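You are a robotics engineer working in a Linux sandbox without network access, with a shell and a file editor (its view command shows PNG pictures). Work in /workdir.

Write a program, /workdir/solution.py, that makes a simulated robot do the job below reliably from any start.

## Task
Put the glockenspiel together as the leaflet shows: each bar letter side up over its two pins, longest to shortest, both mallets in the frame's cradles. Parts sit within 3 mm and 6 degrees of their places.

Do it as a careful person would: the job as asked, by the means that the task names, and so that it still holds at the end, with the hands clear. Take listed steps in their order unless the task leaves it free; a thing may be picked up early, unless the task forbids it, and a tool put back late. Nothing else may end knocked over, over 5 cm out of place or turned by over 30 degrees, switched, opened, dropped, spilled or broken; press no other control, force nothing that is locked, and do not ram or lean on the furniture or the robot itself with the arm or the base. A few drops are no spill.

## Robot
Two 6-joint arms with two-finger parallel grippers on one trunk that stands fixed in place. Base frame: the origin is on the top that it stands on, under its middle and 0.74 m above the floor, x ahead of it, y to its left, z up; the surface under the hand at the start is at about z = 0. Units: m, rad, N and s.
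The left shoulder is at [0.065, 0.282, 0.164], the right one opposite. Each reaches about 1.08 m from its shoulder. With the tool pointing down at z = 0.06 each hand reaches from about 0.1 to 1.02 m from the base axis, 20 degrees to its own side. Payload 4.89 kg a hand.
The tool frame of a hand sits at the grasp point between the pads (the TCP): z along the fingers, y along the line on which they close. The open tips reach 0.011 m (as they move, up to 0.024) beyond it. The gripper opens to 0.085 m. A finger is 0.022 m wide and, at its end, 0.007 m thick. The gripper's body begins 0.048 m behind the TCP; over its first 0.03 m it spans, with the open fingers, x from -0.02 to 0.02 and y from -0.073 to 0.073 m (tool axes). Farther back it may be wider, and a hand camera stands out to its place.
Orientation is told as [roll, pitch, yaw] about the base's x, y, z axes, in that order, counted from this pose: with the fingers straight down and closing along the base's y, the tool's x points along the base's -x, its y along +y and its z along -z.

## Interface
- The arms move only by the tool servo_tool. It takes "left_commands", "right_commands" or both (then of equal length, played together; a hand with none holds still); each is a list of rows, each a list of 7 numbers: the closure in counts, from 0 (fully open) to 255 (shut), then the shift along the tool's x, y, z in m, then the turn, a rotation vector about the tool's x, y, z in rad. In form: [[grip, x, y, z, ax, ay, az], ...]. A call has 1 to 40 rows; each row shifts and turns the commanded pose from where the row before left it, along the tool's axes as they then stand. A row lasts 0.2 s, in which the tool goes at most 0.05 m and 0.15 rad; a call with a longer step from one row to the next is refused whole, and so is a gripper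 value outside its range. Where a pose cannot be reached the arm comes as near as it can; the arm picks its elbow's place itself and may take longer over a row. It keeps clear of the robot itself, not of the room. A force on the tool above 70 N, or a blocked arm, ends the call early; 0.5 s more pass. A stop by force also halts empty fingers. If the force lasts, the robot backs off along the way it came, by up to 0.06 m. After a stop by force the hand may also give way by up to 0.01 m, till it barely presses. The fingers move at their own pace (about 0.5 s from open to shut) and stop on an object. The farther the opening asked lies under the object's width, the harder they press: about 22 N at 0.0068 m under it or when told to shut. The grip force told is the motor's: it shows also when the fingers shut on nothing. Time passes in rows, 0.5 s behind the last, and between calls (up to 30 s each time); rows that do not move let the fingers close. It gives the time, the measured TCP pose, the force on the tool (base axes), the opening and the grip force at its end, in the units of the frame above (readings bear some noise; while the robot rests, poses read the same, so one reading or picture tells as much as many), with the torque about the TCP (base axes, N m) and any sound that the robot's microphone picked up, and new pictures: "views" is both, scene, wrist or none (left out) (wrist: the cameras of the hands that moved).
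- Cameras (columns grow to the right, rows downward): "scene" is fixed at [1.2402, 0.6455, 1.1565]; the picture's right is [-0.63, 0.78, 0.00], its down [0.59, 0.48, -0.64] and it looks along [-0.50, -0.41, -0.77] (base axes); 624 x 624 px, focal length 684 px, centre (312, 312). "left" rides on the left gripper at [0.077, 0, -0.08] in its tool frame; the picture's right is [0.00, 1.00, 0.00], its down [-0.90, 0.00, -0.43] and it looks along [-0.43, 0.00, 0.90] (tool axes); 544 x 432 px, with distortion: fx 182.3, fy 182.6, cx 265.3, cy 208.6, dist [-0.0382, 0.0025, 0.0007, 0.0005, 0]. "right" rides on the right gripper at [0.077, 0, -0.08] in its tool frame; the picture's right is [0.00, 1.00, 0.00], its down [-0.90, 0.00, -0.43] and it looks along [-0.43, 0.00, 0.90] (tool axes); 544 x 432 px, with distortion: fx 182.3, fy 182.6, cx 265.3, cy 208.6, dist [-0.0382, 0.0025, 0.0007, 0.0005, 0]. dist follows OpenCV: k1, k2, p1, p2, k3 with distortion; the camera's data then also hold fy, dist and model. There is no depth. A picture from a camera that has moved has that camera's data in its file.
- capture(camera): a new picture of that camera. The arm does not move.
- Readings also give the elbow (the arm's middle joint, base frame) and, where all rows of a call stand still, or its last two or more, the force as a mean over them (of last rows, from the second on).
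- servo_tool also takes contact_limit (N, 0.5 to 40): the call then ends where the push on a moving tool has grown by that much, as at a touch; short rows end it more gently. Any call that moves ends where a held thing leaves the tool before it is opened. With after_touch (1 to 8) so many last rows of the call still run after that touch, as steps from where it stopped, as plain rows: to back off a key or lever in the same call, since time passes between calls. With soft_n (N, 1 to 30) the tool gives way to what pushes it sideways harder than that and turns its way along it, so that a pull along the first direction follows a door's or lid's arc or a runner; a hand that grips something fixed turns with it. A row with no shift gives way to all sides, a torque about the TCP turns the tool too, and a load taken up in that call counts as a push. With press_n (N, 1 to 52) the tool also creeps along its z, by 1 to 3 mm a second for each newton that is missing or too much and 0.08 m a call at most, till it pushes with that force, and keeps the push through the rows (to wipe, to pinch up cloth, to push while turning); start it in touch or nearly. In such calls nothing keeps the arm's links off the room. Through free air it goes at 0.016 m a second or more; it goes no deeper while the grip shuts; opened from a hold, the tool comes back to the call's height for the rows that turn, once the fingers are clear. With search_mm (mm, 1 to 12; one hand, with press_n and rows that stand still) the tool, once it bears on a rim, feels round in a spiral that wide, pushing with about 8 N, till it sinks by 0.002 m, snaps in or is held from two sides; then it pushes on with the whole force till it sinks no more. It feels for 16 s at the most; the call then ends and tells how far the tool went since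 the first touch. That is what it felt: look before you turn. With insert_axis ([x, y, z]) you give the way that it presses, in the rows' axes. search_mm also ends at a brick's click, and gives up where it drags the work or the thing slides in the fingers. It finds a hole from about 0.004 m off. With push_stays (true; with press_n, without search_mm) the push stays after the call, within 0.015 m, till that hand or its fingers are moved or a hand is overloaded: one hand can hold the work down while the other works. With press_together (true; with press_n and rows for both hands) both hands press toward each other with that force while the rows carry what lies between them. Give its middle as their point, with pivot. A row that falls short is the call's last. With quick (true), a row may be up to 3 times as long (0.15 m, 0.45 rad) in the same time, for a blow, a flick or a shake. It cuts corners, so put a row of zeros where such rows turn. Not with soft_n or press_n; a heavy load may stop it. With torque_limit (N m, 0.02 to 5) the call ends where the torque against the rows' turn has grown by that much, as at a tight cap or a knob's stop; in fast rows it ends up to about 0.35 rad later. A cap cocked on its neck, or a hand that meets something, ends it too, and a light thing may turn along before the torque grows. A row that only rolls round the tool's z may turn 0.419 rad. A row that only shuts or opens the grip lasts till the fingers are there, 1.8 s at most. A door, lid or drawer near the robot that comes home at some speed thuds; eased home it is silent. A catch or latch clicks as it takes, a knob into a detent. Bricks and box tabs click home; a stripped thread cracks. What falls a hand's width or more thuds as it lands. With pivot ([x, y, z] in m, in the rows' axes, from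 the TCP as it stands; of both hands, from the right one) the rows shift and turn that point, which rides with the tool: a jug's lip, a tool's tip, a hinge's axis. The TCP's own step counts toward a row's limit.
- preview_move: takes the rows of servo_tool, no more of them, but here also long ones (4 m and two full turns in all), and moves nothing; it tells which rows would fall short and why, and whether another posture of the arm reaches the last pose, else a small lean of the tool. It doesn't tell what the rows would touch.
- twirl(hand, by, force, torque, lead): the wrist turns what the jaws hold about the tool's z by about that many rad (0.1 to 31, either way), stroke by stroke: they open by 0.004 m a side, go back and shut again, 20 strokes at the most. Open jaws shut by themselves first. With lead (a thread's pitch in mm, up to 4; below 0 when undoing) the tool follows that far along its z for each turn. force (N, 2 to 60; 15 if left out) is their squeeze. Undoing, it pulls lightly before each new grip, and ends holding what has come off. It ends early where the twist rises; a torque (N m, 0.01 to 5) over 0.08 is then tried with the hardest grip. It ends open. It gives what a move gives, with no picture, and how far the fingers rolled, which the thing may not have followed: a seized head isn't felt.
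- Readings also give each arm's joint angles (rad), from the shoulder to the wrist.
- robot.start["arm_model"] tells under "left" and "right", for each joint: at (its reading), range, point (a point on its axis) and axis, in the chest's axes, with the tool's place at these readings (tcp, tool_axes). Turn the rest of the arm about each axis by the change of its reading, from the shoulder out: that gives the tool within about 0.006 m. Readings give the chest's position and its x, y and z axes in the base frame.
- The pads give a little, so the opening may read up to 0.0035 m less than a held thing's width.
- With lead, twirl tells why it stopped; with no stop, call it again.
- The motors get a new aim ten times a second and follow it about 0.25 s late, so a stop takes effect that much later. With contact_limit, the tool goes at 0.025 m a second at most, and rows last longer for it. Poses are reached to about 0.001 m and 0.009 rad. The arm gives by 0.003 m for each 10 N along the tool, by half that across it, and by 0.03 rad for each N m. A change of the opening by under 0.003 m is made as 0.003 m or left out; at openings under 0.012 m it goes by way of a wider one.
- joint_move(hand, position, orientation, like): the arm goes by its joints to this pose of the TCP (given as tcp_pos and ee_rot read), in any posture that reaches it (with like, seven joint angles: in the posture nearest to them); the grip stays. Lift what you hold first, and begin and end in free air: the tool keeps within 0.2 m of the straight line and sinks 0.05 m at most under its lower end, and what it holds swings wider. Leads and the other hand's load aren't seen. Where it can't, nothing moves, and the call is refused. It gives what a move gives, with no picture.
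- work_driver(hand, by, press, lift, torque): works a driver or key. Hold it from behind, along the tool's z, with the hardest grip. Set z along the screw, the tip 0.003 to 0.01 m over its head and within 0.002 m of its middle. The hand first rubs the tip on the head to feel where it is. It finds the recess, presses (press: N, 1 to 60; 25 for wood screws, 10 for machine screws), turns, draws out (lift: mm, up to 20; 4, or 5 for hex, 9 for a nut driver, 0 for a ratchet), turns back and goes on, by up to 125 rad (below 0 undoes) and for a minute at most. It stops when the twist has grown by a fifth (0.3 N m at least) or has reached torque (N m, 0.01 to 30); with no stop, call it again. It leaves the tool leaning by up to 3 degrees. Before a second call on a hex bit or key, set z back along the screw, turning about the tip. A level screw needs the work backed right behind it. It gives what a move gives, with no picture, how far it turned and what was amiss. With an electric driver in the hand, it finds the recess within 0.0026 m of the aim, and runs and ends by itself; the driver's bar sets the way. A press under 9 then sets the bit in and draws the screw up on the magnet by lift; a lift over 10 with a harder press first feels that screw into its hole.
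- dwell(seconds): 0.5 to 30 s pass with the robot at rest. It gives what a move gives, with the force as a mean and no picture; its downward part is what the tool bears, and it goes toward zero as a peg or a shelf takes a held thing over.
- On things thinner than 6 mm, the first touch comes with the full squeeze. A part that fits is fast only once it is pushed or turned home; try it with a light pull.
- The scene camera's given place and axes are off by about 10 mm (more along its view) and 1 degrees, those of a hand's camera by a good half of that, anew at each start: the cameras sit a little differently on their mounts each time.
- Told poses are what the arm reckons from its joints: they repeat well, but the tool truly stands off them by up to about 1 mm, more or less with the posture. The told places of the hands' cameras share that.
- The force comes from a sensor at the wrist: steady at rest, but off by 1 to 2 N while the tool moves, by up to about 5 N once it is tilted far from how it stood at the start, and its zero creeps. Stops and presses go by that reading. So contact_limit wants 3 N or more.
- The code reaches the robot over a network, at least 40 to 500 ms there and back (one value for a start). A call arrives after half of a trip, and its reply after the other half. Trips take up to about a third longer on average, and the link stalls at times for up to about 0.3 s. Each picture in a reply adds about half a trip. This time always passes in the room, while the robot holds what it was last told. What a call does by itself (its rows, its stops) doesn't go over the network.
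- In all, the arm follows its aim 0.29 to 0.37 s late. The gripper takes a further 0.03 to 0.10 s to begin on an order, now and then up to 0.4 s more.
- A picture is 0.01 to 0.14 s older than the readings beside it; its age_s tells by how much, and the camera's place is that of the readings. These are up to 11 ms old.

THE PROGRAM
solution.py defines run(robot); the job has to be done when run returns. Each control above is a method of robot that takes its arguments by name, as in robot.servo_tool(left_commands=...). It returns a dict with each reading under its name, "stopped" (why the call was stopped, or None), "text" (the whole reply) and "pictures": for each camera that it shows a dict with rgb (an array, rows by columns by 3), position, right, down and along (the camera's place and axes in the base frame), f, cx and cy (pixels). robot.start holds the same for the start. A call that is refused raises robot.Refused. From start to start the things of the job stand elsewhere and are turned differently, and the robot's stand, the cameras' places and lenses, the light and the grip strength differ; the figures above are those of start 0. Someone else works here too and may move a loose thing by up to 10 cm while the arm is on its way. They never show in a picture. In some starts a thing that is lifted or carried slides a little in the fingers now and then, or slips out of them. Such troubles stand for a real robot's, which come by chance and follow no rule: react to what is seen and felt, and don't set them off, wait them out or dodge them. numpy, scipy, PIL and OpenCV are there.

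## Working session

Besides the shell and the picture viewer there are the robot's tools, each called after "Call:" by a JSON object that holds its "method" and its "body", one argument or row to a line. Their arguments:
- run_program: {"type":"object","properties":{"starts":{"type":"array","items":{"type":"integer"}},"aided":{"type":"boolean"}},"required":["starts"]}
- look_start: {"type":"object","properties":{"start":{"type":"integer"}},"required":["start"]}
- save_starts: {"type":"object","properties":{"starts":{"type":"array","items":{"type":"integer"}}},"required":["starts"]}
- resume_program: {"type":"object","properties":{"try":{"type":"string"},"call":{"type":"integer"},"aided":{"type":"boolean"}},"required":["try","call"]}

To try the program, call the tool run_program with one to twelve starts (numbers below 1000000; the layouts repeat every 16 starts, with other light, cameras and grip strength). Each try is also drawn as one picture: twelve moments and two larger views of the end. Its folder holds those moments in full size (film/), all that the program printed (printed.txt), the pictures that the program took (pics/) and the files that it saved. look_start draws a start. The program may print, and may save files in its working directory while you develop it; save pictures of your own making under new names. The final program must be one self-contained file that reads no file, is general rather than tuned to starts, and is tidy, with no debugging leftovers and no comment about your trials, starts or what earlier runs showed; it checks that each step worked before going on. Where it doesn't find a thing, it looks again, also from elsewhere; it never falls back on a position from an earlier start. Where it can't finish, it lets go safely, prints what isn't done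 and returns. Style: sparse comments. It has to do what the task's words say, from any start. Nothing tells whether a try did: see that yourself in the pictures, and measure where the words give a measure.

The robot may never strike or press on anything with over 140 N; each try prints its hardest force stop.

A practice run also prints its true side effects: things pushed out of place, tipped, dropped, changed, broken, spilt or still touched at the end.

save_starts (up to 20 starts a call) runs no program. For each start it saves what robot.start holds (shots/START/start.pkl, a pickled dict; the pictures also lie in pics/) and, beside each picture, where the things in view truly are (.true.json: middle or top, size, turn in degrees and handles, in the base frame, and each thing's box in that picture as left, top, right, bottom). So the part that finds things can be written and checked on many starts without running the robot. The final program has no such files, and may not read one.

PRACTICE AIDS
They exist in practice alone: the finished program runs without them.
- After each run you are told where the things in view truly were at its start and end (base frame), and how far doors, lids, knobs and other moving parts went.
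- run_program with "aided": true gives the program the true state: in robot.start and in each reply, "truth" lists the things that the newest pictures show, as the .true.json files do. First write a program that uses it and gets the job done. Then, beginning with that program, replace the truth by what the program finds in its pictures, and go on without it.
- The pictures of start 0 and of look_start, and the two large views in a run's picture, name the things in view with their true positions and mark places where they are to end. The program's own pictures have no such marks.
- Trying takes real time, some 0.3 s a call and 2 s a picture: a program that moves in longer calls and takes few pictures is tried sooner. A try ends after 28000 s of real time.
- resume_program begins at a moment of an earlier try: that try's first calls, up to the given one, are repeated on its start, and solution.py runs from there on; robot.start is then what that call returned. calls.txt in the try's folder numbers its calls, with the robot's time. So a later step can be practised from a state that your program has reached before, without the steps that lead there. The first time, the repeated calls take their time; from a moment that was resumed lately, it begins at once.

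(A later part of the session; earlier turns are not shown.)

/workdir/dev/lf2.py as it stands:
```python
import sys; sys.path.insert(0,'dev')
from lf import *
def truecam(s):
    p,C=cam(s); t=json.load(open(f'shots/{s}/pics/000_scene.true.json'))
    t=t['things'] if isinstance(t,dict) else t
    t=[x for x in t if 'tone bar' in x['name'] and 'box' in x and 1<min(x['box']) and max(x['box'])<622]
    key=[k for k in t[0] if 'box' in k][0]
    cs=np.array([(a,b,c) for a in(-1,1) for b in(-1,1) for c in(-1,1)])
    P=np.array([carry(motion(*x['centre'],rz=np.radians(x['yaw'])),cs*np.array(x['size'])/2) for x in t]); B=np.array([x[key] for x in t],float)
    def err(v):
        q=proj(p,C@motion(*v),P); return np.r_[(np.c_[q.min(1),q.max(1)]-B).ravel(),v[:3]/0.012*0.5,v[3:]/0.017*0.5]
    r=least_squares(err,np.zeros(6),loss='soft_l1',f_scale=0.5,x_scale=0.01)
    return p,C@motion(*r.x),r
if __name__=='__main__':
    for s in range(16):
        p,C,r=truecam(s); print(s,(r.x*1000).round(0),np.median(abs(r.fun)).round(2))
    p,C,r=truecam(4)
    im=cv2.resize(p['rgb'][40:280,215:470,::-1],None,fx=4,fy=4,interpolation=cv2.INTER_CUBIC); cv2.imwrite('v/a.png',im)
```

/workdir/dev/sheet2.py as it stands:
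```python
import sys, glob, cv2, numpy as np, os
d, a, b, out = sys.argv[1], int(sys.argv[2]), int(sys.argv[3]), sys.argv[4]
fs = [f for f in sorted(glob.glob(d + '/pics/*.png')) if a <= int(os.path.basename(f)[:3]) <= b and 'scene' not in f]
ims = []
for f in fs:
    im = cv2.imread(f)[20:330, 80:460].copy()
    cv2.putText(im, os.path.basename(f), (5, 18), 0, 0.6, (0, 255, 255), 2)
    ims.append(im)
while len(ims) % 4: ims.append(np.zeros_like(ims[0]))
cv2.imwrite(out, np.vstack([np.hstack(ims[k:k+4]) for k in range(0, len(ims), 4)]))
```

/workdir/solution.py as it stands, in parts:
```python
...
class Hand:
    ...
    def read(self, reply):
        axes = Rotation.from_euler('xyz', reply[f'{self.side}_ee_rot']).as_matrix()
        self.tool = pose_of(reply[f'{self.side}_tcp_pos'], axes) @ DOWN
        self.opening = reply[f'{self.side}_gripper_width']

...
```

```bash
cd /workdir && python - <<'EOF'
import re
src = open('dev/endchk.py').read()
new = '''D = {
94: "438 -34 88|397 -212 88|397 -184 88|398 -152 88|398 -124 89|399 -93 89|399 -62 88|400 -33 89|403 -3 88|403 27 88|405 57 88|404 87 88|405 117 88|406 148 88|523 -37 88|492 -35 -91",
95: "445 32 88|401 -147 88|403 -117 88|404 -87 86|404 -57 88|406 -27 88|407 3 88|408 33 89|410 62 88|409 93 89|411 123 87|413 154 86|414 183 87|413 213 88|529 28 87|499 30 -92",
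96: "464 93 90|427 -88 91|428 -58 90|428 -28 90|427 2 90|427 33 90|428 63 90|428 92 91|428 123 90|427 152 90|426 183 89|426 213 90|427 242 90|426 272 90|549 93 90|519 94 -90",
97: "448 13 90|409 -166 90|409 -136 91|410 -106 90|410 -77 90|410 -46 89|410 -17 89|411 13 90|411 44 91|412 74 89|413 103 90|412 134 90|412 163 90|412 194 90|533 12 90|502 13 -90",
98: "449 15 89|410 -166 89|410 -133 89|411 -104 90|410 -74 89|412 -45 89|412 -16 90|411 15 89|412 46 90|413 75 90|414 106 89|413 135 89|415 165 89|413 194 89|534 14 89|503 15 -91",
99: "449 -12 90|413 -192 90|414 -162 90|412 -132 90|414 -102 91|412 -73 91|412 -42 91|411 -11 91|412 17 91|411 47 92|412 77 90|411 108 91|412 137 90|411 167 90|533 -11 90|503 -12 -89",
100: "438 115 91|405 -65 91|403 -35 92|404 -5 91|402 24 90|403 55 91|402 85 91|401 114 92|401 145 91|400 175 90|400 205 91|399 234 92|399 265 93|398 295 91|523 117 91|492 116 -89",
101: "444 23 89|405 -156 89|405 -126 89|405 -95 90|406 -66 89|406 -36 89|407 -6 89|407 24 89|408 54 89|409 84 88|410 113 89|409 144 89|411 173 89|411 204 89|529 21 89|498 22 -91",
102: "458 70 88|416 -110 88|415 -79 88|417 -49 88|419 -20 88|419 11 88|420 42 88|420 71 87|422 100 88|424 131 88|424 161 88|425 191 88|427 220 88|427 251 88|543 67 88|512 67 -92",
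103: "434 126 96|417 -58 97|414 -27 96|411 3 96|407 32 96|404 63 97|401 92 96|397 121 96|394 152 96|390 180 96|388 212 96|384 240 98|381 270 96|378 300 96|518 135 96|488 131 -84",
104: "458 46 91|423 -135 91|424 -104 91|423 -75 92|422 -44 91|421 -14 90|421 16 89|421 45 91|420 76 91|420 105 91|420 135 92|419 165 90|419 195 91|418 224 91|543 47 91|511 47 -89",
105: "434 77 85|382 -98 85|385 -70 85|387 -40 86|388 -10 85|392 20 85|395 50 85|396 80 84|400 110 85|401 139 85|405 169 85|407 198 85|410 228 85|413 258 85|519 69 85|488 72 -95",
}
'''
exec(re.sub(r'D = \{.*?\n\}\n', lambda m: new, src, flags=re.S))
EOF
python dev/lf4.py runs/042_start{94,95,96,97,98,99,100,101,102,103,104,105} 2>&1 | tail -12
for s in 96 99 105 102; do echo == $s; ls runs/042_start$s/pics | grep png | sed 's/.png//; s/_left/L/; s/_right/R/' | tr '\n' ' '; echo; done; cmp solution.py runs/042_start105/solution.py && cmp solution.py runs/040_start82/solution.py && echo same program
```

```text
94 worst mm 1.7  worst deg 0.6
95 worst mm 1.5  worst deg 2.0
96 worst mm 1.4  worst deg 1.3
97 worst mm 1.1  worst deg 1.5
98 worst mm 1.9  worst deg 0.7
99 worst mm 1.7  worst deg 1.6
100 worst mm 1.0  worst deg 2.1
101 worst mm 1.3  worst deg 1.1
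102 worst mm 1.5  worst deg 1.1
103 worst mm 1.8  worst deg 1.7
104 worst mm 1.5  worst deg 1.8
105 worst mm 1.8  worst deg 1.2
runs/042_start94 score 0.61 0.73 moved mm [1. 2.] turn -0.4
runs/042_start95 score 0.75 0.96 moved mm [ 8. 12.] turn 1.6
runs/042_start96 score 0.62 0.91 moved mm [17.  2.] turn -4.3
runs/042_start97 score 0.68 0.81 moved mm [21.  5.] turn -5.5
runs/042_start98 score 0.67 0.95 moved mm [1. 1.] turn 0.5
runs/042_start99 score 0.68 0.91 moved mm [22. -5.] turn 6.0
runs/042_start100 score 0.70 0.72 moved mm [34.  5.] turn -8.5
runs/042_start101 score 0.59 0.61 moved mm [17. -2.] turn 4.7
runs/042_start102 score 0.57 0.77 moved mm [37.  4.] turn -10.2
runs/042_start103 score 0.70 0.87 moved mm [27.  6.] turn -7.5
runs/042_start104 score 0.57 0.92 moved mm [7. 1.] turn 1.6
runs/042_start105 score 0.41 0.49 moved mm [35.  4.] turn -9.8
== 96
000L 000R 000_scene 003R 006R 008R 011R 015L 018L 020L 023L 027R 030R 038R 045R 049L 057L 064L 068R 075R 082R 084R 087R 089R 091R 095L 102L 109L 113R 120R 126R 128R 135R 142R 146L 152L 159L 162R 169R 176R 179L 186L 192L 196R 202R 209R 212L 219L 225L 227L 234L 240L 244R 250R 257R 259R 261R 263R 270R 276R 278R 281R 283R 285R 287R 294R 300R 302R 304R 307R 
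== 99
000L 000R 000_scene 003R 006R 008R 011R 015L 018L 020L 023L 027R 030R 038R 040R 047R 051L 059L 066L 070R 077R 084R 088L 096L 102L 106R 113R 120R 122R 129R 131R 134R 141R 148R 152L 158L 165L 168R 175R 182R 185L 192L 198L 202R 208R 210R 213R 220R 222R 224R 231R 237R 241L 247L 253L 256L 262L 268L 272R 278R 284R 286R 289R 291R 297R 300R 306R 308R 310R 313R 315R 317R 324R 330R 332R 334R 337R 
== 105
000L 000R 000_scene 004R 007R 009R 012R 017L 020L 022L 026L 030R 033R 041R 048R 052L 061L 071R 075L 078L 080L 088L 094L 098R 105R 112R 115L 123L 129L 133R 140R 146R 148R 155R 162R 165L 172L 178L 182R 188R 195R 198L 205L 211L 215R 221R 228R 231L 238L 244L 246L 253L 259L 262R 269R 275R 277R 279R 281R 288R 294R 296R 298R 301R 303R 305R 312R 318R 320R 322R 325R 
== 102
000L 000R 000_scene 003R 006R 008R 011R 015L 018L 020L 023L 027R 030R 038R 045R 049L 057L 064L 068R 075R 082R 086L 093L 095L 102L 106R 113R 120R 122R 129R 136R 139L 146L 153L 156R 163R 170R 173L 180L 186L 190R 197R 203R 206L 213L 219L 221L 228L 234L 238R 244R 251R 254L 256L 258L 265L 271L 273L 276L 278L 280L 282L 289L 295L 297L 299L 302L 
same program
```

```bash
cd /workdir && python dev/sheet2.py runs/042_start99 122 134 v/a.png; python dev/sheet2.py runs/042_start99 202 231 v/b.png; python dev/sheet2.py runs/042_start99 284 297 v/c.png; python dev/sheet2.py runs/042_start105 52 94 v/d.png; python dev/sheet2.py runs/042_start96 68 91 v/e.png; python - <<'EOF'
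import cv2, numpy as np
cv2.imwrite('v/s99.png', cv2.resize(np.vstack([cv2.imread(f'v/{k}.png') for k in 'abc']), None, fx=0.85, fy=0.85, interpolation=cv2.INTER_AREA))
cv2.imwrite('v/s105_96.png', cv2.resize(np.vstack([cv2.imread(f'v/{k}.png') for k in 'de']), None, fx=0.85, fy=0.85, interpolation=cv2.INTER_AREA))
EOF
```

```text
(no output)
```

View /workdir/v/s99.png

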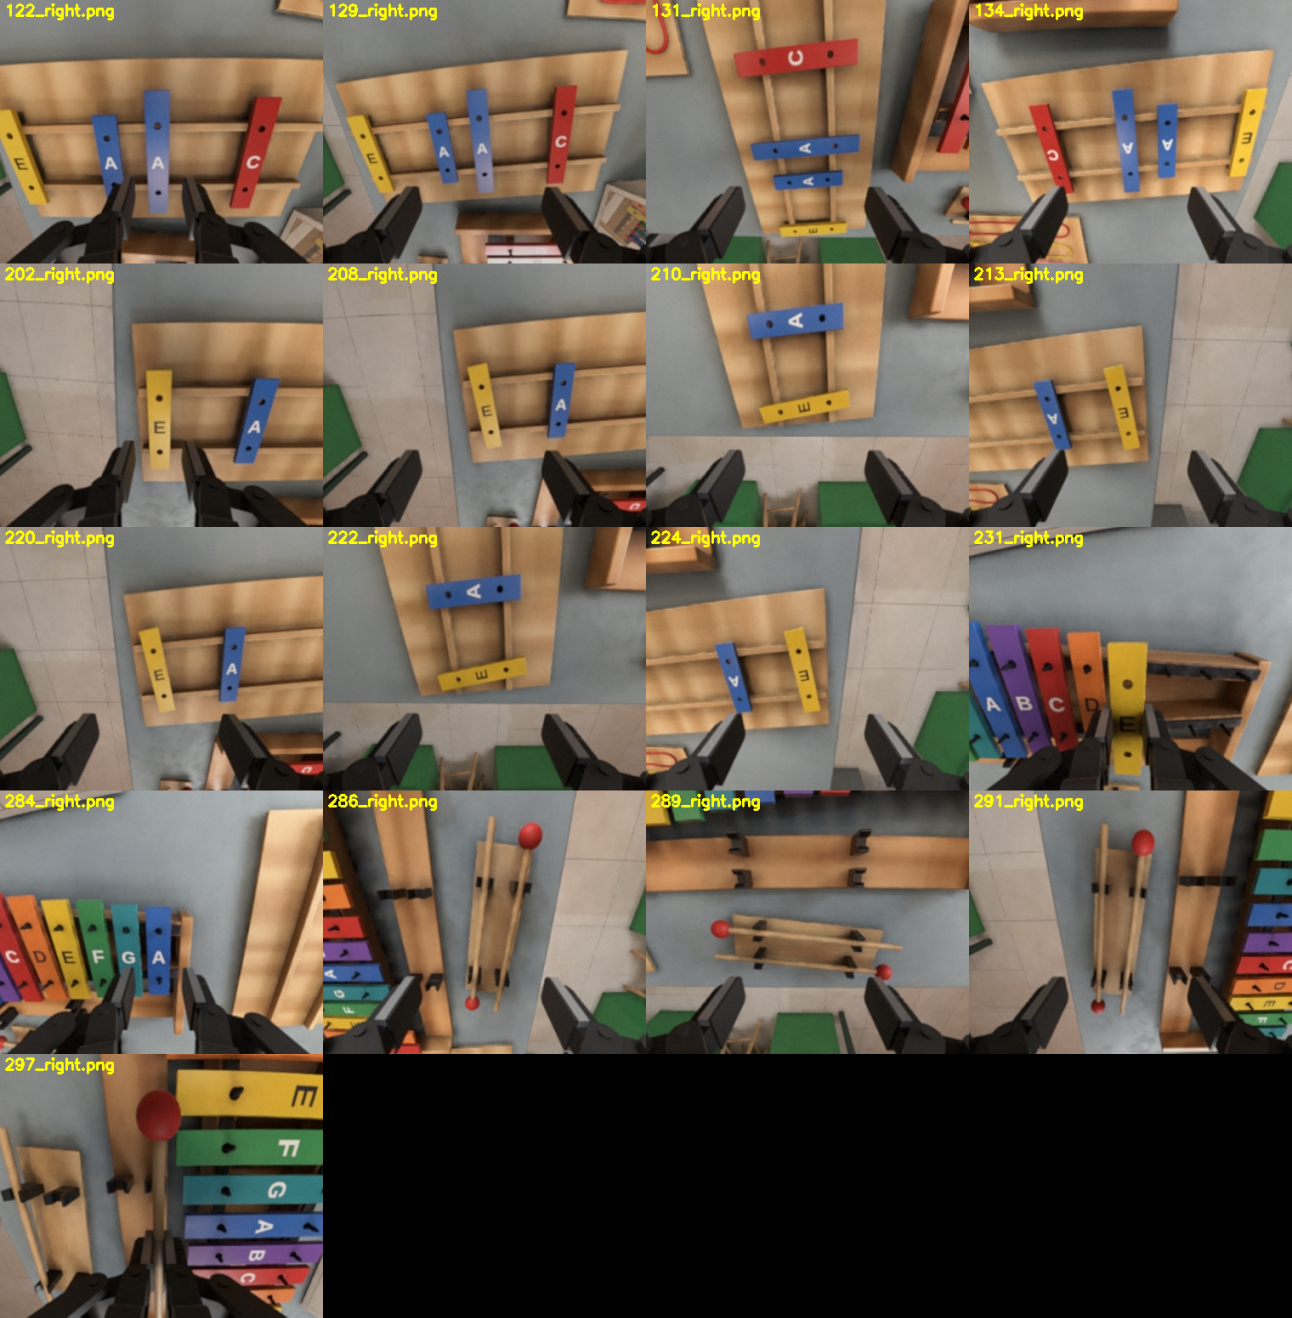

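View /workdir/v/s105_96.png

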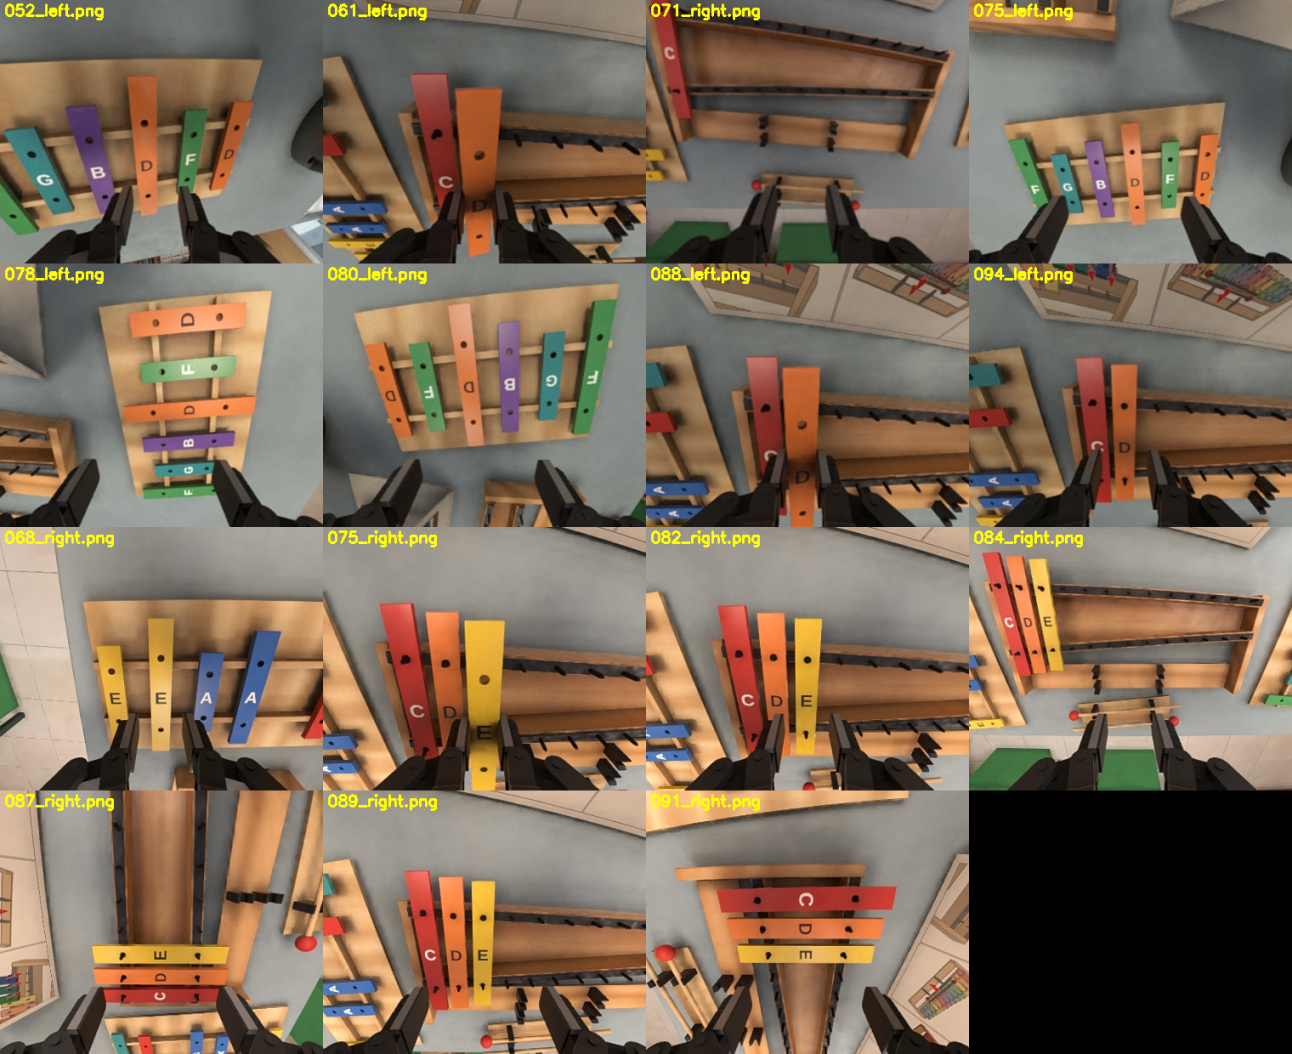

